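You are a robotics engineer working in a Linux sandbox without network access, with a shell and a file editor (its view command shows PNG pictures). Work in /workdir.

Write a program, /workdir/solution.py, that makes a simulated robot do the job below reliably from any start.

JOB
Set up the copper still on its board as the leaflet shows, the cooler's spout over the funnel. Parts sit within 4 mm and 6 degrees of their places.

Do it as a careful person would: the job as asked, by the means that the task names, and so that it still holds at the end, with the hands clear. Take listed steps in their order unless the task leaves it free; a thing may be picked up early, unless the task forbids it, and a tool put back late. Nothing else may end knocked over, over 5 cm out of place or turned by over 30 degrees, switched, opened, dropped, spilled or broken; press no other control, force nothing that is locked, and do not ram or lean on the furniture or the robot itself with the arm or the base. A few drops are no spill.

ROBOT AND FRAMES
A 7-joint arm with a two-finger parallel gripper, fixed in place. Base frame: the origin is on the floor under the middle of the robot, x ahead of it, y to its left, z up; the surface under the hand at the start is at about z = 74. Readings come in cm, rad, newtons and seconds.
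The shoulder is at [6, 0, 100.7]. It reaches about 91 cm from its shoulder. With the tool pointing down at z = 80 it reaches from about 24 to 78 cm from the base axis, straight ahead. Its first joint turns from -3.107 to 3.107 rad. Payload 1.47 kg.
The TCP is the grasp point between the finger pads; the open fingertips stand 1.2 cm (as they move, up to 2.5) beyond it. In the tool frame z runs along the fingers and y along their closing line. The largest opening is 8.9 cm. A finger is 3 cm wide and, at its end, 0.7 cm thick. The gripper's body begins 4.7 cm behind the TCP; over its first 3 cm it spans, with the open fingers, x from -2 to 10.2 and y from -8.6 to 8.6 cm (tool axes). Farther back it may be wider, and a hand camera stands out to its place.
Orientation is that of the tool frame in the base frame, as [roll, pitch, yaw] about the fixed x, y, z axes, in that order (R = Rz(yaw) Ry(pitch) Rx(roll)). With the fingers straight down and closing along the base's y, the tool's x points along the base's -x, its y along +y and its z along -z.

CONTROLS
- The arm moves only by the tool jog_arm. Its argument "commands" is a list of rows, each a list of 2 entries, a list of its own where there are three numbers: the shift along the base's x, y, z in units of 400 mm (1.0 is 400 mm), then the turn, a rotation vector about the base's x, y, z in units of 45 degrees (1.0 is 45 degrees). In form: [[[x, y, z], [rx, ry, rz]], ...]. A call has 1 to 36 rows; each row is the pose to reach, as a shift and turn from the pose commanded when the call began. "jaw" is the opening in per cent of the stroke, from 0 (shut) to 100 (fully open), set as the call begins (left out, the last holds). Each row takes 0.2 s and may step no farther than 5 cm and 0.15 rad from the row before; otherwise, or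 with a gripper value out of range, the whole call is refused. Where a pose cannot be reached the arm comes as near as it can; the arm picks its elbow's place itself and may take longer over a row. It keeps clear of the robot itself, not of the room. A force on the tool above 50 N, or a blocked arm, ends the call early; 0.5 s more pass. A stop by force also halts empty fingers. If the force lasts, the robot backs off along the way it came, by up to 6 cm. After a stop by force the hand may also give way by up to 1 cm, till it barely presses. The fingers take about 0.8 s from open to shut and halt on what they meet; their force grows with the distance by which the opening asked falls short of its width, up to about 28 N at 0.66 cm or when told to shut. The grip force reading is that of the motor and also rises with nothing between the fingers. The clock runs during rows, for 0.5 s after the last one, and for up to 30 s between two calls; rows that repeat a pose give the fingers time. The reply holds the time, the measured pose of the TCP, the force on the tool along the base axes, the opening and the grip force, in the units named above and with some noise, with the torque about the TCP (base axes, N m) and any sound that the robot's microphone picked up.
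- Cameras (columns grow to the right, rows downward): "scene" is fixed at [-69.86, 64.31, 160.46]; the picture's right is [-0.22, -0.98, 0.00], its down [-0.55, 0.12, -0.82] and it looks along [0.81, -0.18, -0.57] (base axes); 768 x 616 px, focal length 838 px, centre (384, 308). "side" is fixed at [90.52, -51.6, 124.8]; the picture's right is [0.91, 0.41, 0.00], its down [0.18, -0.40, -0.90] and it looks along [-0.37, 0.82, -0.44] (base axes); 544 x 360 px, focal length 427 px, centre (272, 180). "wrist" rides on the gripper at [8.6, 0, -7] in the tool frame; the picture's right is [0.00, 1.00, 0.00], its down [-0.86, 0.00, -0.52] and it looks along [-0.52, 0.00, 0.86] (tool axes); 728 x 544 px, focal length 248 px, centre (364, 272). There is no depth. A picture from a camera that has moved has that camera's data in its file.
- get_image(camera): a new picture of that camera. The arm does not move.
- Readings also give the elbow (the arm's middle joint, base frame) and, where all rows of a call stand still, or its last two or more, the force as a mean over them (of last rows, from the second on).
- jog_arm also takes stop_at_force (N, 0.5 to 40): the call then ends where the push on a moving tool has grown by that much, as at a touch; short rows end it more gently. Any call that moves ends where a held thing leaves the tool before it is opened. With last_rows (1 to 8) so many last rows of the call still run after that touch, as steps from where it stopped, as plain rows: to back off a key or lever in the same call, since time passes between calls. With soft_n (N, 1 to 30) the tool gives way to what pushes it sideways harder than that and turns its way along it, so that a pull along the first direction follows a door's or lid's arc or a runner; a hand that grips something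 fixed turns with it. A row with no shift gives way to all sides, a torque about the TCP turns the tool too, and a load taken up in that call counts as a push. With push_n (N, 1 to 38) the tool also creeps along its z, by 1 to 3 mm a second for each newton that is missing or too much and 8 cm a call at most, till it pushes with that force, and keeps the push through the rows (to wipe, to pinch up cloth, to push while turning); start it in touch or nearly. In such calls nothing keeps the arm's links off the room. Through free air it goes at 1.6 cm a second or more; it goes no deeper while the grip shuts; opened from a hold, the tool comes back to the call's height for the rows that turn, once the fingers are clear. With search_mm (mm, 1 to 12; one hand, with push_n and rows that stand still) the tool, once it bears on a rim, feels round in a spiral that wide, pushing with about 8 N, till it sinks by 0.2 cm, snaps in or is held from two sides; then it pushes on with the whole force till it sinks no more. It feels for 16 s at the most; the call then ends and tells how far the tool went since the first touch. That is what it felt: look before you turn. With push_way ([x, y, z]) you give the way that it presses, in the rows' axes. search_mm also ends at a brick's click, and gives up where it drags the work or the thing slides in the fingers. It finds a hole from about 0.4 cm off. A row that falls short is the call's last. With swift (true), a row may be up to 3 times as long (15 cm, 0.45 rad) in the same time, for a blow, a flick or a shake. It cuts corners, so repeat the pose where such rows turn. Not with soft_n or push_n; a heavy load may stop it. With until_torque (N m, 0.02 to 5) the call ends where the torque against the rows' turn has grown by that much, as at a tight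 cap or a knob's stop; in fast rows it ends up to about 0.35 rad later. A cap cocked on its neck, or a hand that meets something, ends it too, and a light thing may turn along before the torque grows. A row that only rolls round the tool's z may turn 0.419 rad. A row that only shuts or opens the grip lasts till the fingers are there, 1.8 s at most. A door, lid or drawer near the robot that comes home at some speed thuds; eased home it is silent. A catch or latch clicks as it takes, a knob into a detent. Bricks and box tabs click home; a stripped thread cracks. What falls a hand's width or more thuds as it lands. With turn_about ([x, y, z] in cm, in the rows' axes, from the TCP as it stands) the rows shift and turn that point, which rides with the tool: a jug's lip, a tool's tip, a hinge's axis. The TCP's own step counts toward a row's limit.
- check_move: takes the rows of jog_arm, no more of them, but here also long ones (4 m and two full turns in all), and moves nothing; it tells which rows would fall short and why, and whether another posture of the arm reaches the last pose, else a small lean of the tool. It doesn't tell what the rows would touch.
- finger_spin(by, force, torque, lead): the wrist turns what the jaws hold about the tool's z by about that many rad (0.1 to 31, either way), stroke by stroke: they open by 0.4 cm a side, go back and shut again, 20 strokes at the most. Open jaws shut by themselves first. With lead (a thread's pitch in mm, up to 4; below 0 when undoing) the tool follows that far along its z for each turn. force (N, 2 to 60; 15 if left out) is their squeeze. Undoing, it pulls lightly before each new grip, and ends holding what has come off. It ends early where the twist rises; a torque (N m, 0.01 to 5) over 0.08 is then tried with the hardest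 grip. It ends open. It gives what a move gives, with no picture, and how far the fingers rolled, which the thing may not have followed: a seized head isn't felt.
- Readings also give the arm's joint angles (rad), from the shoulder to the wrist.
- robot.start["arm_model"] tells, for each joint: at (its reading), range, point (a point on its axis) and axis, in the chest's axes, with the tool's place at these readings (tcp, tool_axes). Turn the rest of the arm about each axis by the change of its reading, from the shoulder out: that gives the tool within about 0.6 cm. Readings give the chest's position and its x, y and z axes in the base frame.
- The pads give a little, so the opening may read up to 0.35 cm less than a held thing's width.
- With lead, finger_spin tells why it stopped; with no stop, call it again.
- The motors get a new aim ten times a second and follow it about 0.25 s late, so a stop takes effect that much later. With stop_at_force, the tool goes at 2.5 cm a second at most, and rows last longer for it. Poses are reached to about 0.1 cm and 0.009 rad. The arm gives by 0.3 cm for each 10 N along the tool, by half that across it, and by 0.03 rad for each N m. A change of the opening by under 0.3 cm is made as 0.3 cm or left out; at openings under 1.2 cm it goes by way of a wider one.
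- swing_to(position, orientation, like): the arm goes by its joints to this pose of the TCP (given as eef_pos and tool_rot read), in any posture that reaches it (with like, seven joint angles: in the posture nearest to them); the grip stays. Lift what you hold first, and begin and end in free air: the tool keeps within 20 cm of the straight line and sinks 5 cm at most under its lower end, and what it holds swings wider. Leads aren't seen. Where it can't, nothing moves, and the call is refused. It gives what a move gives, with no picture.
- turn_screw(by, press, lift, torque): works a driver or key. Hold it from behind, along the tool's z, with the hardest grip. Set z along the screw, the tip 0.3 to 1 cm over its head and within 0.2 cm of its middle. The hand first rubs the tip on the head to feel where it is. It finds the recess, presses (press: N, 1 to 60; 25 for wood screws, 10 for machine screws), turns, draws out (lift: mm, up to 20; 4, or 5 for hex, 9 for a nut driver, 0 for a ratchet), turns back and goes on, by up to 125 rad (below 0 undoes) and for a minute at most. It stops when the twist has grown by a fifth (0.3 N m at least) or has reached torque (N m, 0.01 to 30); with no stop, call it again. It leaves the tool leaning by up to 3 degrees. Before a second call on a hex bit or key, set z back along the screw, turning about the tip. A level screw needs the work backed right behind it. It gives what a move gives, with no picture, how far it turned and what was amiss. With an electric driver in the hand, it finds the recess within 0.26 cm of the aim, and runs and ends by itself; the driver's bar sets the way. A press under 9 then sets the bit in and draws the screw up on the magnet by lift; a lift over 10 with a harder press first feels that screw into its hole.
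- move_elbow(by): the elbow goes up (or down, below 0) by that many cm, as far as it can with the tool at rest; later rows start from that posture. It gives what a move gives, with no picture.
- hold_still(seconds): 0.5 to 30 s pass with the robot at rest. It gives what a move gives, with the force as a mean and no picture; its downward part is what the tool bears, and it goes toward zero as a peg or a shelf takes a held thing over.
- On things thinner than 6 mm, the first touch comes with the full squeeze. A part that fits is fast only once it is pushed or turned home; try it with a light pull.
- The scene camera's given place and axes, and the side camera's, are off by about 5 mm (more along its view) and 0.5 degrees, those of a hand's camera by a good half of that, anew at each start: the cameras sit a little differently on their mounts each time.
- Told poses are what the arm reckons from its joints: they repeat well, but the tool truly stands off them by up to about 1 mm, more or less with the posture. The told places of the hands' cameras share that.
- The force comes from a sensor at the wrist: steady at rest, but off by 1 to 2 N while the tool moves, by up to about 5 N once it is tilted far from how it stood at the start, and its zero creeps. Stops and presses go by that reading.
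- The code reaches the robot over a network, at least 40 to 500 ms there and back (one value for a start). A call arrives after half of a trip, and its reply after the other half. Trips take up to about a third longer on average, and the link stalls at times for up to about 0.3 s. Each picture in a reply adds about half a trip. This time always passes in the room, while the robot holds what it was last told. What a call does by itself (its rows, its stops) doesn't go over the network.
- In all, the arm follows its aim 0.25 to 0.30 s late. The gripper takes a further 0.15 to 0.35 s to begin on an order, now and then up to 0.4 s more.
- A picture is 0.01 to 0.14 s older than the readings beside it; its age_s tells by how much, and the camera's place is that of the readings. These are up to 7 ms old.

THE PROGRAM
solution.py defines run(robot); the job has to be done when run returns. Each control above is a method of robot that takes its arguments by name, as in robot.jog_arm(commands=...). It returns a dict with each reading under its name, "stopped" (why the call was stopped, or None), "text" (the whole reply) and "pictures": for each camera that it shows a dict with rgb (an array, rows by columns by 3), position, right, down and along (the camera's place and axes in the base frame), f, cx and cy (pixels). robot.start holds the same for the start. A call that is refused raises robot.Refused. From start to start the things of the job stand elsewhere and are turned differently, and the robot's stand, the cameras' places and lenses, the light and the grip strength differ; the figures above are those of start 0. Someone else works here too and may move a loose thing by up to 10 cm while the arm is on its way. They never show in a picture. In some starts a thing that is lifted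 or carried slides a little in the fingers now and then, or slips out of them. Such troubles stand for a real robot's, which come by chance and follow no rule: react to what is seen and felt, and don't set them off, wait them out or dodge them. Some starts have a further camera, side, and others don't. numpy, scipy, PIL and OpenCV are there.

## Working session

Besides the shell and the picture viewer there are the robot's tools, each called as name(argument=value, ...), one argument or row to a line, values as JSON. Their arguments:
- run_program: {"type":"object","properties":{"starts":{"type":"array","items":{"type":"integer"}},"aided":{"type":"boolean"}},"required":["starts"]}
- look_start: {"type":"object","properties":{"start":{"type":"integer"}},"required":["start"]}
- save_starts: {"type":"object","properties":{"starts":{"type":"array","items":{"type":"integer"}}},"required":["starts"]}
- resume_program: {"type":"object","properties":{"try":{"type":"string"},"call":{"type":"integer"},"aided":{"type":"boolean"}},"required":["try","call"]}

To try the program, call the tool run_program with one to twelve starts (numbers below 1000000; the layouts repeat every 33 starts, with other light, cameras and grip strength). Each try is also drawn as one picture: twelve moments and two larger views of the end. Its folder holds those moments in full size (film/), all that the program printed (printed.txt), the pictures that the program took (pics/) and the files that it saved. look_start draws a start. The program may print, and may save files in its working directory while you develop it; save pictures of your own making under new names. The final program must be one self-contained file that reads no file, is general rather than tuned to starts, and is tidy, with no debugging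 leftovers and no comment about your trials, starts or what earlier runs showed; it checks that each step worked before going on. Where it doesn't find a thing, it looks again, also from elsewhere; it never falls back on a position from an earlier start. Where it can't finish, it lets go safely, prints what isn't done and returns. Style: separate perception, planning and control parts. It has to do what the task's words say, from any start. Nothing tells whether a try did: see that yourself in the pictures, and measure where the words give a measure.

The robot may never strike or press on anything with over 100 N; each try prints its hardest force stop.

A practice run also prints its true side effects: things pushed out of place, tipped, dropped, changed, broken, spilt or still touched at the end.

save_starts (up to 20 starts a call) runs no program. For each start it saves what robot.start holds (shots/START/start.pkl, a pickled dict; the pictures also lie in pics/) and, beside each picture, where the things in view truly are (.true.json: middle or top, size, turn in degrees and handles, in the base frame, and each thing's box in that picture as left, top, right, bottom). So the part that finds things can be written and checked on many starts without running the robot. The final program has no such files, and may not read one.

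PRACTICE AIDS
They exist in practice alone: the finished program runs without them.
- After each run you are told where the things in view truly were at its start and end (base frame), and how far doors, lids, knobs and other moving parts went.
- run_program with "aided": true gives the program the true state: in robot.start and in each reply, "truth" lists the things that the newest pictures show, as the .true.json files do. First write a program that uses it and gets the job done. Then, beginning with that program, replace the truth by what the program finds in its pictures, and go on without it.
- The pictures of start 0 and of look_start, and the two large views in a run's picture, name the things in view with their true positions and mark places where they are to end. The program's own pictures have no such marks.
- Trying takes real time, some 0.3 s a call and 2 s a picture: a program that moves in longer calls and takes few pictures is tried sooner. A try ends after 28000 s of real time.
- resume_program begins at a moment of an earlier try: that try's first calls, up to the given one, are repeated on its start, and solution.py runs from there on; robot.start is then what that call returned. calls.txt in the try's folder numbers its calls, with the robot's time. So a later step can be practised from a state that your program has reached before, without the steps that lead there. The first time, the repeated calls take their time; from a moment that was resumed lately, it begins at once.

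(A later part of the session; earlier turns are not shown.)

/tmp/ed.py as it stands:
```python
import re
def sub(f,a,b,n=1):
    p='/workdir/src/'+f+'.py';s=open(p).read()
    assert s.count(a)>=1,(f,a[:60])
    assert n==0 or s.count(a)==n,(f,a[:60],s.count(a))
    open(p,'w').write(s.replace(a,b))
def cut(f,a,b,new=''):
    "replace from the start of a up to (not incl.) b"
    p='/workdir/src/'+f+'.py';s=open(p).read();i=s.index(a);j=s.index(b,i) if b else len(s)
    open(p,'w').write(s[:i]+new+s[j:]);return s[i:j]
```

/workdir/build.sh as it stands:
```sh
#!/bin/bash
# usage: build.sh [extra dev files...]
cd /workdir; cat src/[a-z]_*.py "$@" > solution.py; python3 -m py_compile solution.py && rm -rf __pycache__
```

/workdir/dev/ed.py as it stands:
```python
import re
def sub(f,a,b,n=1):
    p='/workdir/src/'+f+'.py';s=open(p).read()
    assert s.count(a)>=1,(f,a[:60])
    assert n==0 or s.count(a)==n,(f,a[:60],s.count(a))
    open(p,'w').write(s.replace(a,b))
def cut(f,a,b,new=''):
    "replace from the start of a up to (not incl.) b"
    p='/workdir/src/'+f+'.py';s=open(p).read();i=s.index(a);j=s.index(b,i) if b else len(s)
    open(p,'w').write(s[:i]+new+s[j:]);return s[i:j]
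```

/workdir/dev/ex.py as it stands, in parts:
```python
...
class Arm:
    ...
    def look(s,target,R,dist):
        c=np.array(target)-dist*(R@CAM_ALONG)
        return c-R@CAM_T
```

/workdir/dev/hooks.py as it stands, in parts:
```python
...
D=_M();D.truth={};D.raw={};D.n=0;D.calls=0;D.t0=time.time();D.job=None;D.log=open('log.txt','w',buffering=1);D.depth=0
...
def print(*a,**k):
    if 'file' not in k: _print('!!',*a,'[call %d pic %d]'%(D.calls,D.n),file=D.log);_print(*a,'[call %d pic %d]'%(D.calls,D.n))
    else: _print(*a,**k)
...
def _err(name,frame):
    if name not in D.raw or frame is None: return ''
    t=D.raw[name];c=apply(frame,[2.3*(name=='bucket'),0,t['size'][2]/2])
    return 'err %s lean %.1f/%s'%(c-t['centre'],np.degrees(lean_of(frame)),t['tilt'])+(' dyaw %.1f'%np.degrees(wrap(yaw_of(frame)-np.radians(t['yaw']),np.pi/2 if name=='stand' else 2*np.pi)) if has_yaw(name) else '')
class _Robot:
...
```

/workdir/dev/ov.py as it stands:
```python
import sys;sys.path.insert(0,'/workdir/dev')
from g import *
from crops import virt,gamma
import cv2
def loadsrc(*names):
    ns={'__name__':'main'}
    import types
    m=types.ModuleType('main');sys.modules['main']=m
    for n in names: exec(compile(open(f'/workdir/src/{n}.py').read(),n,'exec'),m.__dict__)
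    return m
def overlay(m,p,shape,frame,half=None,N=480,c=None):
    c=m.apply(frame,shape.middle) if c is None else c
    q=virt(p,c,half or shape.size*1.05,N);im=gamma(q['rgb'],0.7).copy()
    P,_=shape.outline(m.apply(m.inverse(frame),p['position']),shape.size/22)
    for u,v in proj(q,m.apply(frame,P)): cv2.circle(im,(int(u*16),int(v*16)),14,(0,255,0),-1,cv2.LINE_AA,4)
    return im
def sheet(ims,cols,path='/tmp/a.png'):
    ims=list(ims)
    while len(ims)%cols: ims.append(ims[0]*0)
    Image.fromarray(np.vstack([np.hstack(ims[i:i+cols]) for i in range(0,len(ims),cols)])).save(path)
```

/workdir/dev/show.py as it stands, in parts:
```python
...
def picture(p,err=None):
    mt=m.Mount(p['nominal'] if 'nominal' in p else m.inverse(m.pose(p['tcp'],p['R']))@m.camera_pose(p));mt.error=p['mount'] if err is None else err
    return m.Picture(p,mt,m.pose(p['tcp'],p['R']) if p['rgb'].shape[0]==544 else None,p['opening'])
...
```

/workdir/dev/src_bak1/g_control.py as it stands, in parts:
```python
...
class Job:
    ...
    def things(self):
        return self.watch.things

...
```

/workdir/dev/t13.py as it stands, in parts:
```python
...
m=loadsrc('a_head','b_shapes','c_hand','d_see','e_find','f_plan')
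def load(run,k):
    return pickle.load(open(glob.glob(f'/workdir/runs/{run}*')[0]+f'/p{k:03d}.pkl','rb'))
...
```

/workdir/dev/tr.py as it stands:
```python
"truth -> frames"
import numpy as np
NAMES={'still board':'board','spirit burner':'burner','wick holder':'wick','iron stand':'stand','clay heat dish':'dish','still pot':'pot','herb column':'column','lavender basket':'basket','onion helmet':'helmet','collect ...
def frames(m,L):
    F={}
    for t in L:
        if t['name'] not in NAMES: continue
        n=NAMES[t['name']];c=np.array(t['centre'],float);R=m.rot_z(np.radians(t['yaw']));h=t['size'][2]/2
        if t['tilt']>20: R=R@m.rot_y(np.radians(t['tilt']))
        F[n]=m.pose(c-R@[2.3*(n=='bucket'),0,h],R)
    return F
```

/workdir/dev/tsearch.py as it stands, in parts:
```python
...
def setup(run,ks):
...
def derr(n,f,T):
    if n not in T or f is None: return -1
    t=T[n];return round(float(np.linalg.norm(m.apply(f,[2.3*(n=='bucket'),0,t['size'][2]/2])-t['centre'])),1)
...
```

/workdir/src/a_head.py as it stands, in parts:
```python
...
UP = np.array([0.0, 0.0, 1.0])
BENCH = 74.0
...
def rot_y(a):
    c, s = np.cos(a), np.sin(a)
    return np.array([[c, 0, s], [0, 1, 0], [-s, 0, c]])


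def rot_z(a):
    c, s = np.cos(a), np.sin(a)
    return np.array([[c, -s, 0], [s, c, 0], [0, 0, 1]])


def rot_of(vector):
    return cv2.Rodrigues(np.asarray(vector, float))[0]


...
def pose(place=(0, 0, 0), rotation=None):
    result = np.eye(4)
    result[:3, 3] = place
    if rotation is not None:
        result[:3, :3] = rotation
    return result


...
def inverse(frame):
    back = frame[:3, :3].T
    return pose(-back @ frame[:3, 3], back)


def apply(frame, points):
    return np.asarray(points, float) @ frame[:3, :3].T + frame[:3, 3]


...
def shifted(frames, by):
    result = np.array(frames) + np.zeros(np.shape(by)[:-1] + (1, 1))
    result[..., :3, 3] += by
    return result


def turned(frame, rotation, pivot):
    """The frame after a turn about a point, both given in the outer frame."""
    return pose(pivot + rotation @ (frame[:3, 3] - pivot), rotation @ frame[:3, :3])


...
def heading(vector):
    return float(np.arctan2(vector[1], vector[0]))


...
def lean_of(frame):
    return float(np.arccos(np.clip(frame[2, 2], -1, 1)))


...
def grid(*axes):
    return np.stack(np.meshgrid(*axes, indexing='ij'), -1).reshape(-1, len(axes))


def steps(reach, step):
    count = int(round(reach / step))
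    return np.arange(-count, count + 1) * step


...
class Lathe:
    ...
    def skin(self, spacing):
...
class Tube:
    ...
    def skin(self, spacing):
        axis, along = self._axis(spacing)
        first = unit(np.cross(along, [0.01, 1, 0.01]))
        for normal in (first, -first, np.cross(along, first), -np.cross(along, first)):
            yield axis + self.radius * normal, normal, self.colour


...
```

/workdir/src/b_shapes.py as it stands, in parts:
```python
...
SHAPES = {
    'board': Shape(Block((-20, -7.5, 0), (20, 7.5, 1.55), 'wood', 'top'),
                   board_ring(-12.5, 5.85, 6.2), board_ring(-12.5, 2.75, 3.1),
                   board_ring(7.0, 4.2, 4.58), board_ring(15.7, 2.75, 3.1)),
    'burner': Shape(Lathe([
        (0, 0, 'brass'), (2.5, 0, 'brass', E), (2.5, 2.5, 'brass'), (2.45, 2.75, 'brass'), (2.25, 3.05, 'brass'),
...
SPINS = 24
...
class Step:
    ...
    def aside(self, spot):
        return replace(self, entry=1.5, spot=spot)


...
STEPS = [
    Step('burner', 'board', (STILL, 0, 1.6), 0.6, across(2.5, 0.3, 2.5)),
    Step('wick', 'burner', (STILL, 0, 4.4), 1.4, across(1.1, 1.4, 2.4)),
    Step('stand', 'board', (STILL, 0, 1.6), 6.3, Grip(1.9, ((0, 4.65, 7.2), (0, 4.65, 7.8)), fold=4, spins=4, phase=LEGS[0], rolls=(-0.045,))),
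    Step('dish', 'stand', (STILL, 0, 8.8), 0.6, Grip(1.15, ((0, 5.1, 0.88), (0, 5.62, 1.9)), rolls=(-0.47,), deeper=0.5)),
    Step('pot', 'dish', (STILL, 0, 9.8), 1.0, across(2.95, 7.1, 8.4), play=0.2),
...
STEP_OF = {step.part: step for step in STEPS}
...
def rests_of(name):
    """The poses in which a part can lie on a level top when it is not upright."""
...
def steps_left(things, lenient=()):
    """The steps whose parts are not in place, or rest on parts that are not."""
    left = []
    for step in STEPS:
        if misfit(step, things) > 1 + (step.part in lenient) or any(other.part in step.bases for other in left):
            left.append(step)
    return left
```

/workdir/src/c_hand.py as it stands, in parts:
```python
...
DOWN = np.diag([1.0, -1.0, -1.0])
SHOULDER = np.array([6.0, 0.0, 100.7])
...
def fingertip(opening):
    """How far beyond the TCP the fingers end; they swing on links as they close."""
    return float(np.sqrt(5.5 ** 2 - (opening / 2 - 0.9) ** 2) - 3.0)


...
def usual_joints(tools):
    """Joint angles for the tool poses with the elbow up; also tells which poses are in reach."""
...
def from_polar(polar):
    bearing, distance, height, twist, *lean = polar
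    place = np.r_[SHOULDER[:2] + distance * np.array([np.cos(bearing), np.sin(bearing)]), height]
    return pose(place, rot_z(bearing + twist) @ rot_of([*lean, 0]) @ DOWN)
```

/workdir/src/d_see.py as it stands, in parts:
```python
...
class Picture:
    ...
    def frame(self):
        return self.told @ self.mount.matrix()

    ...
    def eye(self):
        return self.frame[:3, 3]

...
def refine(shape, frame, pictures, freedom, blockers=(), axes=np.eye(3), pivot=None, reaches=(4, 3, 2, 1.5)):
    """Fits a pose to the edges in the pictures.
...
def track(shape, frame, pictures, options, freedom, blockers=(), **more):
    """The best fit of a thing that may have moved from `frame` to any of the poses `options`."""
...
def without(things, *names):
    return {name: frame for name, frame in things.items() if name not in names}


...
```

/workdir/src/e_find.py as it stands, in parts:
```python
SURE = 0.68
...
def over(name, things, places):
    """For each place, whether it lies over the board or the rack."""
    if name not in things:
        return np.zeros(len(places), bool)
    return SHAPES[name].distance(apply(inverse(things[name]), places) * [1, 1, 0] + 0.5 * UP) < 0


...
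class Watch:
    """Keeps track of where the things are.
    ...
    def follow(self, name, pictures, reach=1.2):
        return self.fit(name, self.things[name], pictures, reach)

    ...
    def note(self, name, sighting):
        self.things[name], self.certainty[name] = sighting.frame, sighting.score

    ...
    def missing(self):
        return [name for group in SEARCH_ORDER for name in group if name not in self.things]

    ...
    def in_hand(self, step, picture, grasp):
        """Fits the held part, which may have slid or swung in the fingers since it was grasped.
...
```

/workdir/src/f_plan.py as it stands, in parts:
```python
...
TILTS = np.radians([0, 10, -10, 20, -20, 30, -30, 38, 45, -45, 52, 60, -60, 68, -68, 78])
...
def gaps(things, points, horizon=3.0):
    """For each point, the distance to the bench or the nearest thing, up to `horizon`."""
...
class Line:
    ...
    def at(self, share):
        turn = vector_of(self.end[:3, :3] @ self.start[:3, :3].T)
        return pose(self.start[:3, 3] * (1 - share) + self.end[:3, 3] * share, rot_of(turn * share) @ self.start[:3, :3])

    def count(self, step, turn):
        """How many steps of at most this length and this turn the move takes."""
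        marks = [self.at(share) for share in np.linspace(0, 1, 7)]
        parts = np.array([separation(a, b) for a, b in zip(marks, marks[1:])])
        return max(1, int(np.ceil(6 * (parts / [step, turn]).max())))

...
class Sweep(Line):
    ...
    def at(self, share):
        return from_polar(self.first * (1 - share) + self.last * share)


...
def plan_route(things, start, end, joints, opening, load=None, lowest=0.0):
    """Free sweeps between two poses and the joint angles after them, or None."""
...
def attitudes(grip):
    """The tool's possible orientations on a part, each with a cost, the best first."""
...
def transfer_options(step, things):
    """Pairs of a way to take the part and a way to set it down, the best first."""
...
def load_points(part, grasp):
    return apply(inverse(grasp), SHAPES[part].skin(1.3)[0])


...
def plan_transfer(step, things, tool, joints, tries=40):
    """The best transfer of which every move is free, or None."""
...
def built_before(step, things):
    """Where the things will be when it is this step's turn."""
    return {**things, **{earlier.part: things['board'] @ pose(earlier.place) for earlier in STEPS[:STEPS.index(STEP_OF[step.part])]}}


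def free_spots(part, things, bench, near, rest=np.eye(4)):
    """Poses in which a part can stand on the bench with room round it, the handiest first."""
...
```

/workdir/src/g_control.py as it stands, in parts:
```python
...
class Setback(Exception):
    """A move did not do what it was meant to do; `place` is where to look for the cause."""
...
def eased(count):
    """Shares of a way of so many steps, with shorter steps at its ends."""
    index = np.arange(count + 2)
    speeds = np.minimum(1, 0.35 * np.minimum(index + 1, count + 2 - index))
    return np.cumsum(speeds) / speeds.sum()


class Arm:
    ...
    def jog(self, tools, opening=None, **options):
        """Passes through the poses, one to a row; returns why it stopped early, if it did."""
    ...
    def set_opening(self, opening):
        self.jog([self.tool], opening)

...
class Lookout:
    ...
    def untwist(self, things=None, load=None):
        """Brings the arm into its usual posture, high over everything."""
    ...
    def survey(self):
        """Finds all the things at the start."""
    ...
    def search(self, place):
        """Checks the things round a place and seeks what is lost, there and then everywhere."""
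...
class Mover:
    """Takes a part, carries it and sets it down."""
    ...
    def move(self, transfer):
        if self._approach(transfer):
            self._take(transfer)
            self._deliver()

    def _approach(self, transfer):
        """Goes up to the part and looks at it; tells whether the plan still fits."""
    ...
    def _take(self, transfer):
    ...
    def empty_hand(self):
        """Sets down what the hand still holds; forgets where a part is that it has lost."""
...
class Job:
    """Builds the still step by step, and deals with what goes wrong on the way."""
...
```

View /tmp/a.png

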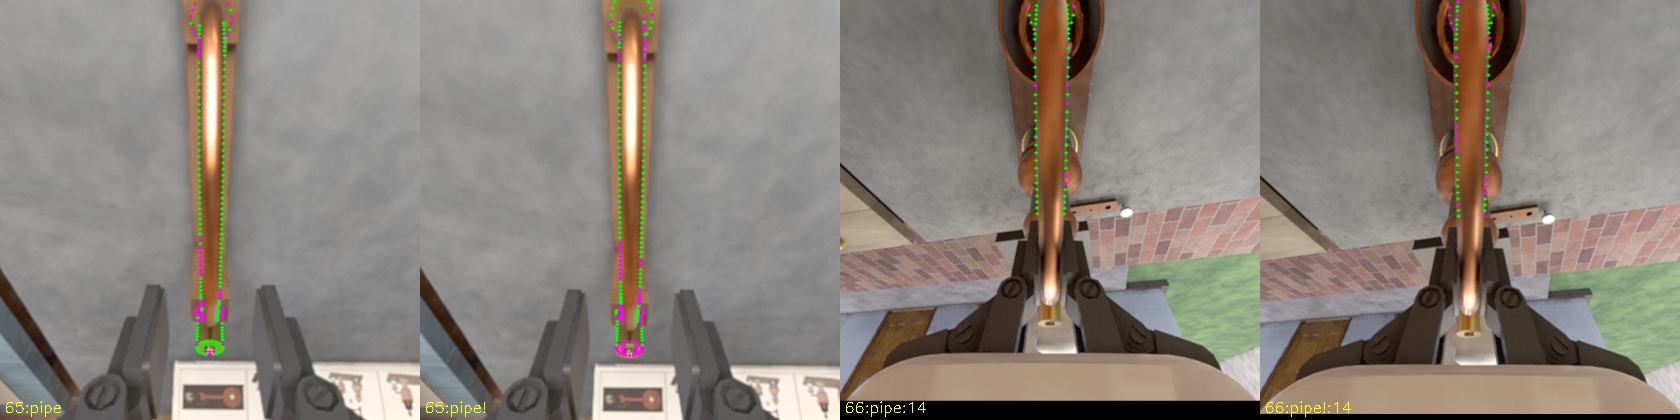

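```bash
cd /workdir/dev; cat > /tmp/e8.py <<'EOF'
import sys;sys.path.insert(0,'/workdir/dev')
from ed import sub,cut
# tipped sightings always get a close look
sub('e_find',"""        self.things[name], self.certainty[name] = sighting.frame, sighting.score

""",'''        """Keeps a sighting; one of a part that lies is never sure before a close look."""
        self.things[name] = sighting.frame
        self.certainty[name] = min(sighting.score, SURE - 0.01) if is_tipped(sighting.frame) else sighting.score

''')
sub('e_find',"""            self.certainty[name] = self.follow(name, pictures, 0.3).score
""","""            self.note(name, replace(self.follow(name, pictures, 0.3), frame=self.things[name]))
""")
sub('a_head',"def rotation_between","def is_tipped(frame):\n    return lean_of(frame) > 0.5\n\n\ndef rotation_between")
sub('e_find',"elif lean_of(frame) > 0.5:","elif is_tipped(frame):")
sub('d_see',"glinting = lean_of(frame) > 0.5 and","glinting = is_tipped(frame) and")
# pipe: one picture does not tell its place along its length
sub('e_find',"""        if trust:
            near = refine(shape, frame, pictures, freedom, blockers, reaches=(1.5, 1.5))
            sighting = near if near.support + trust > sighting.support else sighting
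""","""        if name == 'pipe' and len(pictures) == 1 and not tipped:
            near = refine(shape, frame, pictures, [0, 0.3, 0, 0, 0, 0.1], blockers, frame[:3, :3])
            sighting = near if near.support + 0.2 > sighting.support else sighting
        elif trust:
            near = refine(shape, frame, pictures, freedom, blockers, reaches=(1.5, 1.5))
            sighting = near if near.support + trust > sighting.support else sighting
""")
cut('e_find',"        One picture hardly tells a slide","        return best\n\n    def settle",'''        One picture hardly tells a slide from a swing, so each counts only where it fits clearly better.
        The camera looks along the pipe, and does not see it shift that way.
        """
        self.things[step.part] = frame = picture.tool @ inverse(grasp)
        shape, axes, lengthwise = SHAPES[step.part], picture.tool[:3, :3], step.part != 'pipe'
        loose = step.grip.pinch or step.part == 'pipe'
        hold = {'axes': axes, 'pivot': apply(grasp, [0, 0, fingertip(step.grip.width) - 1.2])}
        firm = np.array([0.2 * lengthwise, 0.08 if step.grip.pinch else 0.03, 0.05 * lengthwise,
                         0.05 if loose else 0.008, 0.008 * lengthwise, 0.04 if loose else 0.008])
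        best = refine(shape, frame, [picture], firm, **hold)
        slides = grid(steps(0.8 * lengthwise, 0.2), [0], np.arange(-0.6 * lengthwise, 2.1, 0.2)) @ axes.T
        swings = grid(steps(0.36 * loose, 0.12), steps(0.36, 0.12), [0])
        for turns, extra, margin in (([(0, 0, 0)], [0, 0, 0], 0.11), (swings, [0.03 * loose, 0.06, 0], 0.2)):
            swung = [turned(frame, rot_of(axes @ turn), apply(frame, hold['pivot'])) for turn in turns]
            options = np.vstack([shifted(each, slides) for each in swung])
            fit = track(shape, frame, [picture], options, firm + [0.1 * lengthwise, 0, 0.3, *extra], **hold)
            if fit.support > best.support + margin and (lengthwise or (fit.frame - frame)[:3, 3] @ axes[:, 2] > -0.2):
                best = fit
''')
# planner: lying parts
sub('f_plan',"TILTS = np.radians([0, 10, -10, 20, -20, 30, -30, 38, 45, -45, 52, 60, -60, 68, -68, 78])",
"TILTS = np.radians([0, 10, -10, 20, -20, 30, -30, 38, 45, -45, 52, 60, -60, 68, -68, 78,\n                    -78, 90, -90, 105, -105, 120, -120, 135, -135, 150, -150, 165, 180])")
cut('f_plan',"def attitudes(grip)","def grasps_at",'''def attitudes(grip, ends, turns):
    """The tool's possible orientations on a part that goes between two poses, each with a cost, the best first."""
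    downs = [-(frame @ turns)[:, 2, :3] for frame in ends]
    found = []
    for tilt in TILTS:
        for roll in grip.rolls:
            for flip in (0, np.pi) if grip.fold < SPINS or grip.pinch else (0,):
                rotation = rot_of(np.multiply(grip.roll_axis, roll)) @ rot_y(-tilt) @ DOWN @ rot_z(flip)
                slants = [np.arccos(min((down @ rot_z(grip.phase) @ rotation[:, 2]).max(), 1)) for down in downs]
                cost = abs(tilt) * (2.2 if grip.pinch else 1.2) + max(0.0, -rotation[2, 0]) + 1.5 * abs(roll - grip.rolls[0])
                if max(slants) < MOST_SLANT:
                    found.append((0.8 * np.hypot(*slants) if any(map(is_tipped, ends)) else cost, rotation))
    return sorted(found, key=lambda attitude: attitude[0])


''')
sub('f_plan',"STAND_OFF = 7.0\n","MOST_SLANT = np.radians(80)\nSTAND_OFF = 7.0\n")
sub('f_plan',"in attitudes(grip):","in attitudes(grip, [frame for frame, _ in ends], turns):")
sub('b_shapes',"rolls=tuple(np.radians([0, 15, -15, 30, -30, 45, -45]))","rolls=tuple(np.radians([0, 15, -15, 30, -30, 45, -45, 66, -66, 78, -78]))")
cut('f_plan',"def plan_aside(","def plan_early",'''def aside_poses(part, things, bench, rest):
    """Poses on free spots for a part that rests like this; if it lies, with its top toward the robot."""
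    for spot in free_spots(part, things, bench, things[part][:3, 3]):
        if is_tipped(rest):
            yaws = heading(SHOULDER - spot[:3, 3]) - heading(rest[:3, 2]) + np.array([0, 0.7, -0.7])
        else:
            yaws = np.arange(6 if part == 'bucket' else 1) * np.pi / 3
        for yaw in yaws:
            goal = pose(rotation=rot_z(yaw)) @ rest
            yield spot @ shifted(goal, -apply(goal, SHAPES[part].middle) * [1, 1, 0] * is_tipped(rest))


def plan_aside(part, things, bench, tool, joints, helps, rest=np.eye(4)):
    """A transfer that sets a part aside so that `helps` holds for the things afterwards, or None."""
    for goal in aside_poses(part, things, bench, rest):
        transfer = plan_transfer(STEP_OF[part].aside(goal), things, tool, joints, 12)
        if transfer is not None and helps({**things, part: goal}):
            return transfer
    return None


def poised_over(part, things):
    """A tool pose high over a part, and its joint angles."""
    tool = from_polar([heading(things[part][:3, 3] - SHOULDER), 40, BENCH + 42, 0, 0, 0])
    return tool, usual_joints(tool[None])[0][0]


def can_do(step, things):
    """Whether a step could be done with the things standing like this."""
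    return plan_transfer(step, things, *poised_over(step.part, things), 20) is not None


def can_take(step, things):
    """Whether the fingers can get at a part at all."""
    return next(transfer_options(step.aside(things[step.part]), things), None) is not None


def plan_progress(step, things, bench, tool, joints):
    """The transfer that does a step; else one that stands the part up on a free spot, or lays it so that it can be."""
    def stand_up(now, *start):
        return plan_aside(step.part, now, bench, *start, lambda later: can_do(step, later))

    def in_reach(later):
        return can_do(step, later) or stand_up(later, *poised_over(step.part, later)) is not None

    transfer = plan_transfer(step, things, tool, joints)
    if transfer is None and can_take(step, things):
        transfer = stand_up(things, tool, joints)
        lean = lean_of(things[step.part])
        for rest in sorted(rests_of(step.part), key=lean_of) if step.part != 'pipe' else []:
            if transfer is None and lean - 2.0 < lean_of(rest) < min(lean + 0.2, 2.6):
                transfer = plan_aside(step.part, things, bench, tool, joints, in_reach, rest)
    return transfer


def plan_next(step, things, bench, tool, joints):
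    """A transfer that brings a step nearer, if need be by clearing a neighbour away; or None."""
    transfer = plan_progress(step, things, bench, tool, joints)
    place = things[step.part][:3, 3]
    loose = {other.part: np.linalg.norm(things[other.part][:3, 3] - place) - SHAPES[other.part].size
             for other in steps_left(things) if other.part != step.part and other.part in things}
    near = [name for name in sorted(loose, key=loose.get) if loose[name] < 12][:4]
    for group in [[name] for name in near] + [near[:count] for count in range(2, len(near) + 1)]:
        def helps(later):
            return plan_progress(step, without(later, *group[1:]), bench, *poised_over(step.part, later)) is not None

        if transfer is None and helps(without(things, group[0])):
            transfer = plan_aside(group[0], things, bench, tool, joints, helps)
    return transfer


''')
sub('f_plan',"def free_spots(part, things, bench, near, rest=np.eye(4)):","def free_spots(part, things, bench, near):")
sub('f_plan',"return [shifted(rest, places[index]) for index","return [pose(places[index]) for index")
EOF
python3 /tmp/e8.py; cat > t14.py <<'EOF'
from t13 import *
def chain(W,st,bench,tool,q,tag=''):
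    W=dict(W);out=[];T0=time.time()
    for _ in range(6):
        t=time.time();tr=m.plan_next(st,W,bench,tool,q)
        if tr is None: out.append('FAIL(%ds)'%(time.time()-t));break
        sl=lambda T:round(np.degrees(np.arccos(-T[2,2])))
        out.append('%s%s->lean%d hand %d/%d (%ds)'%(tr.step.part,'' if tr.step.spot is None else '-aside',np.degrees(m.lean_of(tr.goal)),sl(tr.pick),sl(tr.place),time.time()-t))
        W[tr.step.part]=tr.goal;tool,q=m.poised_over(tr.step.part,W)
        if tr.step is st: break
    print(tag,' | '.join(out),flush=True)
if __name__=='__main__':
  for run in ('018_start100','018_start111'):
    p=load(run,10);chain(p['things'],m.STEP_OF['wick'],p['bench'],m.pose(p['tcp'],p['R']),p['q'],run)
EOF
OMP_NUM_THREADS=1 python3 t14.py; cat > t15.py <<'EOF'
from tsearch import *
for run,k in (('018_start122',65),('018_start116',55),('018_start116',59)):
    w,P,T=setup(run,[k]);s=w.follow('pipe',P);print('follow %.2f'%s.support,s.frame[:3,3]-w.things['pipe'][:3,3],derr('pipe',s.frame,T))
for run,k in (('018_start116',60),('018_start122',66),('018_start122',77)):
    w,P,T=setup(run,[k]);g=load(run,k)['transfer'][1];s=w.in_hand(m.STEP_OF['pipe'],P[0],g);print('hand %.2f'%s.support,s.frame[:3,3]-w.things['pipe'][:3,3],derr('pipe',s.frame,T),derr('pipe',w.things['pipe'],T))
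EOF
OMP_NUM_THREADS=1 python3 t15.py
```

```text
018_start100 column-aside->lean0 hand 0/0 (45s) | wick-aside->lean72 hand 5/6 (25s) | wick-aside->lean0 hand 42/30 (12s) | wick->lean0 hand 0/0 (7s)
018_start111 wick-aside->lean72 hand 0/18 (15s) | wick-aside->lean0 hand 42/30 (8s) | wick->lean0 hand 0/0 (3s)
follow 0.64 [ 0.    0.06 -0.  ] 0.1
follow 0.86 [-0.    0.02  0.  ] 0.0
follow 0.87 [-0.   -0.04  0.  ] 0.0
hand 0.68 [ 0.04 -0.    0.  ] 0.0 0.0
hand 0.68 [-0.02  0.09 -0.23] 0.6 0.5
hand 0.61 [0.01 0.05 0.  ] 0.8 0.7
```

```bash
cd /workdir; cat > dev/extra.py <<'EOF'
# STOP_AFTER / DROPS (start-independent list of (part, height)) test hooks
_ns=Job._next_step
if 'STOP_AFTER' in globals():
    Job._next_step=lambda j:(lambda s:s if s and STEPS.index(s)<=STEPS.index(STEP_OF[STOP_AFTER]) else None)(_ns(j));Job._inspect=lambda j:None
if 'DROPS' in globals():
    _dl=Mover._deliver;_rng=np.random.default_rng();_todo=None
    def _dl2(s):
        global _todo
        if _todo is None: _todo=list(DROPS[int(os.getcwd().split('start')[-1])%len(DROPS)])
        tr=s.transfer;n=tr.step.part
        if n in _todo and tr.step.spot is None:
            _todo.remove(n);a=s.arm
            way=plan_route(s.others,a.tool,shifted(tr.place,tr.step.rise*UP),a.joints,a.opening,load_points(n,tr.grasp))
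            T=[leg.at(x) for leg in way[0] for x in eased(leg.count(3.2,.11))];k=min(int(_rng.integers(4,10)),len(T)-3)
            a.jog(T[:k-2]);a.jog(T[k-2:k+2],min(a.opening+1.2,8.8));a.set_opening(0)
            print('DROP',n,'from',(T[k]@inverse(tr.grasp))[:3,3]);raise Setback('test drop')
        _dl(s)
    Mover._deliver=_dl2
EOF
echo "STOP_AFTER='stand'" > dev/cfg.py; ./build.sh dev/hooks.py dev/cfg.py dev/extra.py; cat > dev/t16.py <<'EOF'
from t14 import *
run=sys.argv[1];p=load(run,8);W0=p['things'];rng=np.random.default_rng(int(sys.argv[2]))
for st in m.STEPS:
    if len(sys.argv)>3 and st.part not in sys.argv[3:]: continue
    W=m.built_before(st,W0);sh=m.SHAPES[st.part]
    for rest in m.rests_of(st.part):
        for _ in range(300):
            a=rng.uniform();c=W0[st.part][:3,3]*(1-a*.5)+W0['board'][:3,3]*a*.5+np.r_[rng.normal(0,5,2),0];c[2]=74
            g=m.pose(rotation=m.rot_z(rng.uniform(0,7)))@rest;g=m.shifted(g,c-m.apply(g,sh.middle)*[1,1,0]);pts=m.apply(g,sh.skin(.6)[0])
            if m.gaps(m.without(W,st.part),pts+[0,0,.01],3)[pts[:,2]>74.8].min()>.3 and not m.over('board',W,pts).any(): break
        else: print(st.part,'no place');continue
        W2={**W,st.part:g};chain(W2,st,p['bench'],*m.poised_over(st.part,W2),'%s lean %d r%d:'%(st.part,np.degrees(m.lean_of(g)),np.linalg.norm(c[:2]-m.SHOULDER[:2])))
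EOF
cd dev; (OMP_NUM_THREADS=1 nice python3 t16.py 018_start116 1 > /tmp/lying1.txt 2>&1 &)
```

```text
(no output)
```

run_program(
  starts=[100,111],
  aided=true,
)

```text
start 100: the program ran to its end; ended at 357 s after 95 calls; force stops 0; side effects: none; picture: runs/019_start100/film.png
truly, at the start (base frame, cm): still board middle [60.0, -20.5, 75.1], turned -97.0 degrees; spirit burner middle [43.9, -10.1, 76.1], turned 77.0 degrees; wick holder middle [37.7, -15.8, 75.1], turned -50.0 degrees; iron stand middle [59.7, 12.1, 77.9], turned 5.0 degrees; clay heat dish middle [41.8, 20.5, 75.0], turned -101.0 degrees; still pot middle [39.9, 2.0, 78.2], turned 22.0 degrees; herb column middle [41.4, -17.8, 76.9], turned -87.0 degrees; lavender basket middle [46.0, -29.4, 77.0], turned -91.0 degrees; onion helmet middle [43.9, -37.4, 77.7], turned 173.0 degrees; collecting flask middle [35.4, -45.3, 76.8], turned -1.0 degrees; enamel funnel middle [35.2, -31.0, 75.9], turned 92.0 degrees; cooler pedestal middle [65.1, -57.5, 78.6], turned 73.0 degrees; cooler bucket middle [47.1, -55.1, 78.3], turned -96.0 degrees; cooling coil middle [35.4, -54.2, 79.8], turned -178.0 degrees; swan neck pipe middle [47.2, -66.0, 80.1], turned 180.0 degrees; dial thermometer middle [35.2, -37.3, 75.7], turned 104.0 degrees
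truly, at the end (base frame, cm): still board middle [60.0, -20.5, 75.1], turned -97.0 degrees; spirit burner middle [61.5, -8.2, 77.7], turned 158.0 degrees; wick holder middle [61.4, -8.2, 80.1], turned -67.0 degrees; iron stand middle [61.5, -8.1, 79.5], turned -97.0 degrees; clay heat dish middle [41.8, 20.5, 75.0], turned -101.0 degrees; still pot middle [39.9, 2.0, 78.2], turned 22.0 degrees; herb column middle [46.1, -10.1, 76.9], turned -72.0 degrees; lavender basket middle [46.0, -29.4, 77.0], turned -91.0 degrees; onion helmet middle [43.9, -37.4, 77.7], turned 173.0 degrees; collecting flask middle [35.4, -45.3, 76.8], turned -1.0 degrees; enamel funnel middle [35.2, -31.0, 75.9], turned 92.0 degrees; cooler pedestal middle [65.1, -57.5, 78.6], turned 73.0 degrees; cooler bucket middle [47.1, -55.1, 78.3], turned -96.0 degrees; cooling coil middle [35.4, -54.2, 79.8], turned -178.0 degrees; swan neck pipe middle [47.2, -66.0, 80.1], turned 180.0 degrees; dial thermometer middle [35.2, -37.3, 75.7], turned 104.0 degrees
aside column [call 37 pic 14]
aside wick [call 48 pic 17]
aside wick [call 59 pic 20]
Not done: dish, pot, column, basket, helmet, flask, funnel, pedestal, bucket, coil, pipe, thermometer. [call 95 pic 29]
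real 622s [call 95 pic 29]

start 111: the program ran to its end; ended at 305 s after 82 calls; force stops 0; side effects: none; picture: runs/019_start111/film.png
truly, at the start (base frame, cm): still board middle [64.0, 37.1, 75.1], turned -45.0 degrees; spirit burner middle [42.7, 39.7, 76.1], turned -45.0 degrees; wick holder middle [44.5, 30.5, 75.1], turned 135.0 degrees; iron stand middle [49.6, 68.3, 77.9], turned -136.0 degrees; clay heat dish middle [20.8, 56.9, 75.0], turned 51.0 degrees; still pot middle [27.8, 40.5, 78.2], turned -139.0 degrees; herb column middle [47.9, 34.3, 76.9], turned 46.0 degrees; lavender basket middle [55.3, 26.6, 77.0], turned -70.0 degrees; onion helmet middle [64.4, 16.5, 77.7], turned -42.0 degrees; collecting flask middle [56.8, 9.7, 76.8], turned -120.0 degrees; enamel funnel middle [48.1, 14.6, 75.9], turned 43.0 degrees; cooler pedestal middle [89.6, 21.0, 78.6], turned 55.0 degrees; cooler bucket middle [78.0, 8.7, 78.3], turned -30.0 degrees; cooling coil middle [69.0, -0.7, 79.8], turned 58.0 degrees; swan neck pipe middle [87.2, 0.9, 80.1], turned -135.0 degrees; dial thermometer middle [46.5, 56.1, 75.7], turned -42.0 degrees
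truly, at the end (base frame, cm): still board middle [64.0, 37.1, 75.1], turned -45.0 degrees; spirit burner middle [55.3, 46.0, 77.7], turned -135.0 degrees; wick holder middle [55.3, 46.0, 80.1], turned 31.0 degrees; iron stand middle [55.2, 46.0, 79.5], turned -135.0 degrees; clay heat dish middle [20.8, 56.9, 75.0], turned 51.0 degrees; still pot middle [27.8, 40.5, 78.2], turned -139.0 degrees; herb column middle [47.9, 34.3, 76.9], turned 46.0 degrees; lavender basket middle [55.3, 26.6, 77.0], turned -70.0 degrees; onion helmet middle [64.4, 16.5, 77.7], turned -42.0 degrees; collecting flask middle [56.8, 9.7, 76.8], turned -120.0 degrees; enamel funnel middle [48.1, 14.6, 75.9], turned 43.0 degrees; cooler pedestal middle [89.6, 21.0, 78.6], turned 55.0 degrees; cooler bucket middle [78.0, 8.7, 78.3], turned -30.0 degrees; cooling coil middle [69.0, -0.7, 79.8], turned 58.0 degrees; swan neck pipe middle [87.2, 0.9, 80.1], turned -135.0 degrees; dial thermometer middle [46.5, 56.1, 75.7], turned -42.0 degrees
solution.py:1593: RuntimeWarning: invalid value encountered in arccos
  slants = [np.arccos(min((down @ rot_z(grip.phase) @ rotation[:, 2]).max(), 1)) for down in downs]
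aside wick [call 35 pic 14]
aside wick [call 48 pic 18]
Not done: dish, pot, column, basket, helmet, flask, funnel, pedestal, bucket, coil, pipe, thermometer. [call 82 pic 27]
real 518s [call 82 pic 27]
```

```bash
cat /tmp/lying1.txt; cd /workdir/runs; for s in 100 111; do echo; grep -E "^==|wick|!!|touch" 019_start$s/log.txt | tail -n +4 | cut -c1-170; done
```

```text
burner lean 90 r37: column-aside->lean0 hand 0/0 (25s) | burner-aside->lean90 hand 15/0 (16s) | burner->lean0 hand 30/60 (2s)
burner lean 136 r35: burner-aside->lean90 hand 31/21 (13s) | burner->lean0 hand 30/60 (3s)
burner lean 180 r34: column-aside->lean0 hand 0/0 (65s) | burner-aside->lean90 hand 60/30 (9s) | burner->lean0 hand 30/60 (1s)
wick lean 72 r35: wick-aside->lean0 hand 12/60 (15s) | wick->lean0 hand 0/0 (5s)
wick lean 90 r41: wick-aside->lean72 hand 0/18 (38s) | wick-aside->lean0 hand 12/60 (14s) | wick->lean0 hand 0/0 (7s)
wick lean 122 r36: wick-aside->lean72 hand 32/18 (34s) | wick-aside->lean0 hand 12/60 (9s) | wick->lean0 hand 0/0 (4s)
stand lean 180 r59: FAIL(0s)
stand lean 90 r57: stand->lean0 hand 59/45 (0s)
stand lean 90 r56: stand->lean0 hand 63/38 (0s)
dish lean 180 r46: FAIL(0s)
pot lean 72 r34: pot->lean0 hand 20/52 (1s)
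pot lean 126 r30: FAIL(65s)
pot lean 180 r33: FAIL(0s)
column lean 90 r37: column->lean0 hand 30/60 (1s)
column lean 180 r39: column-aside->lean90 hand 60/30 (4s) | column->lean0 hand 12/78 (2s)
basket lean 90 r36: basket->lean0 hand 12/78 (3s)
basket lean 118 r43: basket-aside->lean90 hand 13/15 (6s) | basket->lean0 hand 12/78 (1s)
basket lean 180 r46: FAIL(0s)
helmet lean 68 r48: helmet->lean0 hand 16/52 (2s)
helmet lean 124 r42: helmet-aside->lean68 hand 19/37 (8s) | helmet->lean0 hand 8/60 (1s)
helmet lean 180 r42: FAIL(0s)
flask lean 114 r47: flask-aside->lean90 hand 9/21 (21s) | flask->lean0 hand 22/68 (6s)
flask lean 180 r42: FAIL(0s)
flask lean 90 r43: flask->lean0 hand 33/60 (2s)
funnel lean 64 r30: funnel->lean0 hand 4/60 (4s)
funnel lean 180 r26: FAIL(1s)
pedestal lean 90 r69: pedestal->lean0 hand 46/78 (2s)
pedestal lean 180 r63: FAIL(1s)
bucket lean 180 r62: FAIL(0s)
bucket lean 86 r55: bucket->lean0 hand 63/30 (0s)
bucket lean 86 r60: FAIL(3s)
coil lean 96 r78: FAIL(13s)
coil lean 180 r77: FAIL(1s)
pipe lean 92 r57: FAIL(7s)
pipe lean 92 r64: FAIL(3s)
thermometer lean 64 r37: thermometer->lean0 hand 4/60 (3s)
thermometer lean 180 r34: FAIL(18s)
thermometer lean 90 r39: thermometer->lean0 hand 19/78 (2s)

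== burner call 26 206s tilt 0 [-0.26 39.22 77.41 -1.31 -0.   -0.  ] [-0.15 56.09 79.    0.03 -0.    0.  ] q3 0.5
  touch short 0.14 [-0.02  0.03  0.14]
== column ASIDE call 37 315s tilt 0 [-0.47 39.58 79.53 -0.06 -0.    0.  ] [-0.24 41.23 79.52 -0.02  0.    0.  ] q3 0.5
!! aside column [call 37 pic 14]
  touch short -0.04 [ 0.02 -0.12 -0.04]
== wick ASIDE call 48 394s tilt 78 [-0.45 35.57 77.3  -1.82 -0.02  0.1 ] [-0.48 42.5  77.29 -0.    0.    0.1 ] q3 0.5
!! aside wick [call 48 pic 17]
  follow wick sc 0.89 sup 0.66 n 105 moved [-0.1   0.06 -0.03] 2.9deg err [-0.02  0.04  0.03] lean 70.9/71
  in_hand wick sc 0.61 sup 0.61 n 85 moved [ 0.01  0.05 -0.03] 0.3deg err [-0.01 -0.03 -0.03] lean 71.7/73
  touch short 0.01 [ 0.02 -0.    0.01]
  at_seat wick sc 0.90 sup 0.67 n 105 moved [ 0.01  0.05 -0.02] 1.4deg err [-0.07  0.05  0.03] lean 70.7/71
  PLACED wick misfit 0.30 [ 14.35 -14.4   -3.82] TRUE [ 15.42 -16.59  -3.87] 71
== wick ASIDE call 59 464s tilt 30 [-0.48 42.1  77.53  0.    0.   -0.71] [-0.65 40.37 77.35 -2.23  0.    0.52] q3 0.5
!! aside wick [call 59 pic 20]
  follow wick sc 1.04 sup 0.80 n 92 moved [-0.02 -0.02  0.02] 2.1deg err [-0.09  0.08  0.01] lean 72.3/71
  in_hand wick sc 0.57 sup 0.57 n 92 moved [-0.12 -0.01 -0.07] 0.2deg err [-0.05 -0.02  0.09] lean 0.1/1
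  touch short 0.04 [ 0.02 -0.01  0.04]
  at_seat wick sc 1.07 sup 0.84 n 92 moved [ 0.06  0.06 -0.  ] 0.0deg err [-0.02 -0.05  0.05] lean 0.0/0
  PLACED wick misfit 0.24 [ 18.2  -19.4   -4.37] TRUE [ 18.3  -19.34  -4.45] 0
== wick call 72 520s tilt 0 [-0.61 41.65 78.3   0.09  0.   -0.  ] [-0.15 56.1  82.67  0.03 -0.   -0.  ] q3 -0.0
  follow wick sc 0.90 sup 0.71 n 87 moved [ 0.04 -0.02 -0.  ] 0.0deg err [ 0.01 -0.07  0.05] lean 0.0/0
  in_hand wick sc 0.63 sup 0.63 n 81 moved [-0.04 -0.02 -0.01] 0.1deg err [0.02 0.01 0.02] lean 0.3/0
  touch short 0.02 [-0.04 -0.08  0.02]
  at_seat wick sc 0.88 sup 0.71 n 80 moved [-0.03  0.   -0.  ] 0.0deg err [ 0.02 -0.04  0.02] lean 0.0/0
  PLACED wick misfit 0.26 [ 0.08 -0.06 -0.  ] TRUE [ 0.12 -0.11 -0.05] 0
== stand call 83 556s tilt 3 [ 0.29 52.32 82.07  0.58 -0.05  0.  ] [-0.09 59.4  83.67 -0.81 -0.05 -0.  ] q3 0.2
  touch short -0.01 [-0.    0.   -0.01]
!! Not done: dish, pot, column, basket, helmet, flask, funnel, pedestal, bucket, coil, pipe, thermometer. [call 95 pic 29]
!! real 622s [call 95 pic 29]

== burner call 24 216s tilt 0 [ 0.82 54.1  77.41  1.53 -0.    0.  ] [ 0.75 67.25 78.99  0.03  0.    0.  ] q3 0.7
  touch short -0.05 [ 0.04 -0.04 -0.05]
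== wick ASIDE call 35 299s tilt 90 [ 0.67 49.37 77.31  0.18 -0.    0.03] [ 1.07 62.18 77.29 -2.45 -0.   -0.31] q3 0.6
!! aside wick [call 35 pic 14]
  follow wick sc 1.00 sup 0.82 n 22 moved [-0.07  0.18  0.07] 3.2deg err [-0.03  0.19 -0.03] lean 94.2/90
  in_hand wick sc 0.76 sup 0.76 n 76 moved [-0.04  0.15 -0.51] 6.7deg err [-0.03  0.19 -0.28] lean 65.0/67
  in_hand wick sc 0.82 sup 0.82 n 77 moved [-0.06  0.22 -0.5 ] 6.7deg err [-0.05  0.18 -0.24] lean 72.2/74
  touch short -0.24 [ 0.02  0.02 -0.24]
  at_seat wick sc 0.91 sup 0.68 n 90 moved [ 0.06 -0.09 -0.08] 1.8deg err [-0.04  0.02 -0.03] lean 70.5/71
  PLACED wick misfit 0.40 [-20.47  -6.92  -3.89] TRUE [-20.13  -9.15  -3.87] 71
== wick ASIDE call 48 370s tilt 30 [ 1.05 61.08 77.48  0.7  -0.   -0.71] [ 0.89 54.03 77.35  0.68  0.    0.52] q3 0.4
!! aside wick [call 48 pic 18]
  follow wick sc 0.81 sup 0.58 n 92 moved [-0.05  0.02 -0.02] 0.3deg err [-0.08  0.04 -0.06] lean 70.6/71
  in_hand wick sc 0.56 sup 0.56 n 88 moved [-0.02 -0.1   0.09] 0.1deg err [ 0.03 -0.12  0.07] lean 0.4/1
  touch short 0.01 [0.04 0.05 0.01]
  at_seat wick sc 0.93 sup 0.73 n 91 moved [-0.02  0.02  0.  ] 0.0deg err [ 0.02 -0.13  0.05] lean 0.0/0
  PLACED wick misfit 0.18 [ -6.52 -14.86  -4.37] TRUE [ -6.66 -14.78  -4.45] 0
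== wick call 59 424s tilt 0 [ 0.87 52.56 78.3  -0.87  0.   -0.  ] [ 0.75 67.38 82.67  0.04  0.   -0.  ] q3 0.6
  follow wick sc 0.88 sup 0.68 n 85 moved [-0.01  0.1  -0.  ] 0.0deg err [ 0.01 -0.03  0.05] lean 0.0/0
  in_hand wick sc 0.42 sup 0.42 n 81 moved [-0.02 -0.05 -0.01] 0.1deg err [-0.08 -0.03 -0.05] lean 0.2/0
  touch short 0.02 [-0.05  0.04  0.02]
  at_seat wick sc 0.73 sup 0.54 n 79 moved [-0.03 -0.01 -0.  ] 0.0deg err [-0.09  0.    0.02] lean 0.0/0
  PLACED wick misfit 0.21 [ 0.03  0.08 -0.  ] TRUE [ 0.05  0.14 -0.05] 0
== stand call 70 463s tilt 20 [ 1.05 78.42 82.21  0.51 -0.05 -0.35] [ 0.8  63.76 83.78  0.78 -0.05 -0.35] q3 0.6
  touch short 0.01 [ 0.05 -0.01  0.01]
!! Not done: dish, pot, column, basket, helmet, flask, funnel, pedestal, bucket, coil, pipe, thermometer. [call 82 pic 27]
!! real 518s [call 82 pic 27]
```

```bash
cd /workdir; python3 - <<'EOF'
import sys;sys.path.insert(0,'/workdir/dev')
from ed import sub,cut
sub('f_plan',"np.arccos(min((down @ rot_z(grip.phase) @ rotation[:, 2]).max(), 1))","np.arccos(np.clip((down @ rot_z(grip.phase) @ rotation[:, 2]).max(), -1, 1))")
EOF
cat > dev/droptest.py <<'EOF'
_lost=set();_miss=Watch.missing.fget
Watch.missing=property(lambda s:[n for n in _miss(s) if n not in _lost])
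other_views=lambda b:[]
def run(robot):
    D.job=j=Job(_Robot(robot));a,w,mv,lk=j.arm,j.watch,j.mover,j.lookout;rng=np.random.default_rng()
    lk.survey();no=int(os.getcwd().split('start')[-1])
    for n in ORDER[no%len(ORDER)]:
        step=STEP_OF[n];t0=time.time()
        try:
            if n not in w.things: continue
            if a.twisted: lk.untwist()
            tr=plan_transfer(replace(step,spot=w.things['board']@pose(step.place)),w.things,a.tool,a.joints)
            if tr is None or not mv._approach(tr): print(n,'skipped');continue
            mv._take(tr)
            way=plan_route(mv.others,a.tool,shifted(tr.place,tr.step.rise*UP),a.joints,a.opening,load_points(n,tr.grasp))
            T=[leg.at(x) for leg in way[0] for x in eased(leg.count(3.2,.11))];k=max(2,min(int(rng.integers(3,11)),len(T)-4))
            if k>2: a.jog(T[:k-2])
            a.jog(T[k-2:k+3],min(a.opening+1.2,8.8));a.set_opening(0);z=(T[k]@inverse(tr.grasp))[2,3]-74
        except Setback as e: print(n,'setback',e);z=-1
        D.raw.pop(n,None);trouble=a.tool[:3,3];res=[]
        for _ in range(5):
            try:
                if trouble is not None:
                    mv.empty_hand();p0=D.n;lk.search(trouble);trouble=None
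                    t=D.raw.get(n,{});res.append('[pics %d-%d true %s tilt %s; %s]'%(p0,D.n-1,t.get('centre'),t.get('tilt'),_err(n,w.things[n]) if n in w.things else 'NOT FOUND'))
                if n not in w.things: _lost.add(n);break
                if lean_of(w.things[n])<.1: break
                if a.twisted: lk.untwist()
                tr=None
                for spot in free_spots(n,w.things,w.bench,w.things[n][:3,3])[:1]: tr=plan_progress(step.aside(spot),w.things,w.bench,a.tool,a.joints)
                if tr is None: res.append('NO PLAN');break
                mv.move(tr);res.append('moved: '+_err(n,w.things[n]))
            except Setback as e:
                res.append('setback %s'%e);trouble=a.tool[:3,3] if e.place is None else e.place
        print('DROP',n,'h%.0f'%z,*res,'%ds'%(time.time()-t0))
EOF
echo "ORDER=[('thermometer','funnel','wick','basket','helmet','flask','burner','column','coil','pipe'),('funnel','thermometer','coil','pot','dish','bucket','pedestal','stand','basket','pipe')]" > dev/cfg.py; ./build.sh dev/hooks.py dev/cfg.py dev/droptest.py
```

```text
(no output)
```

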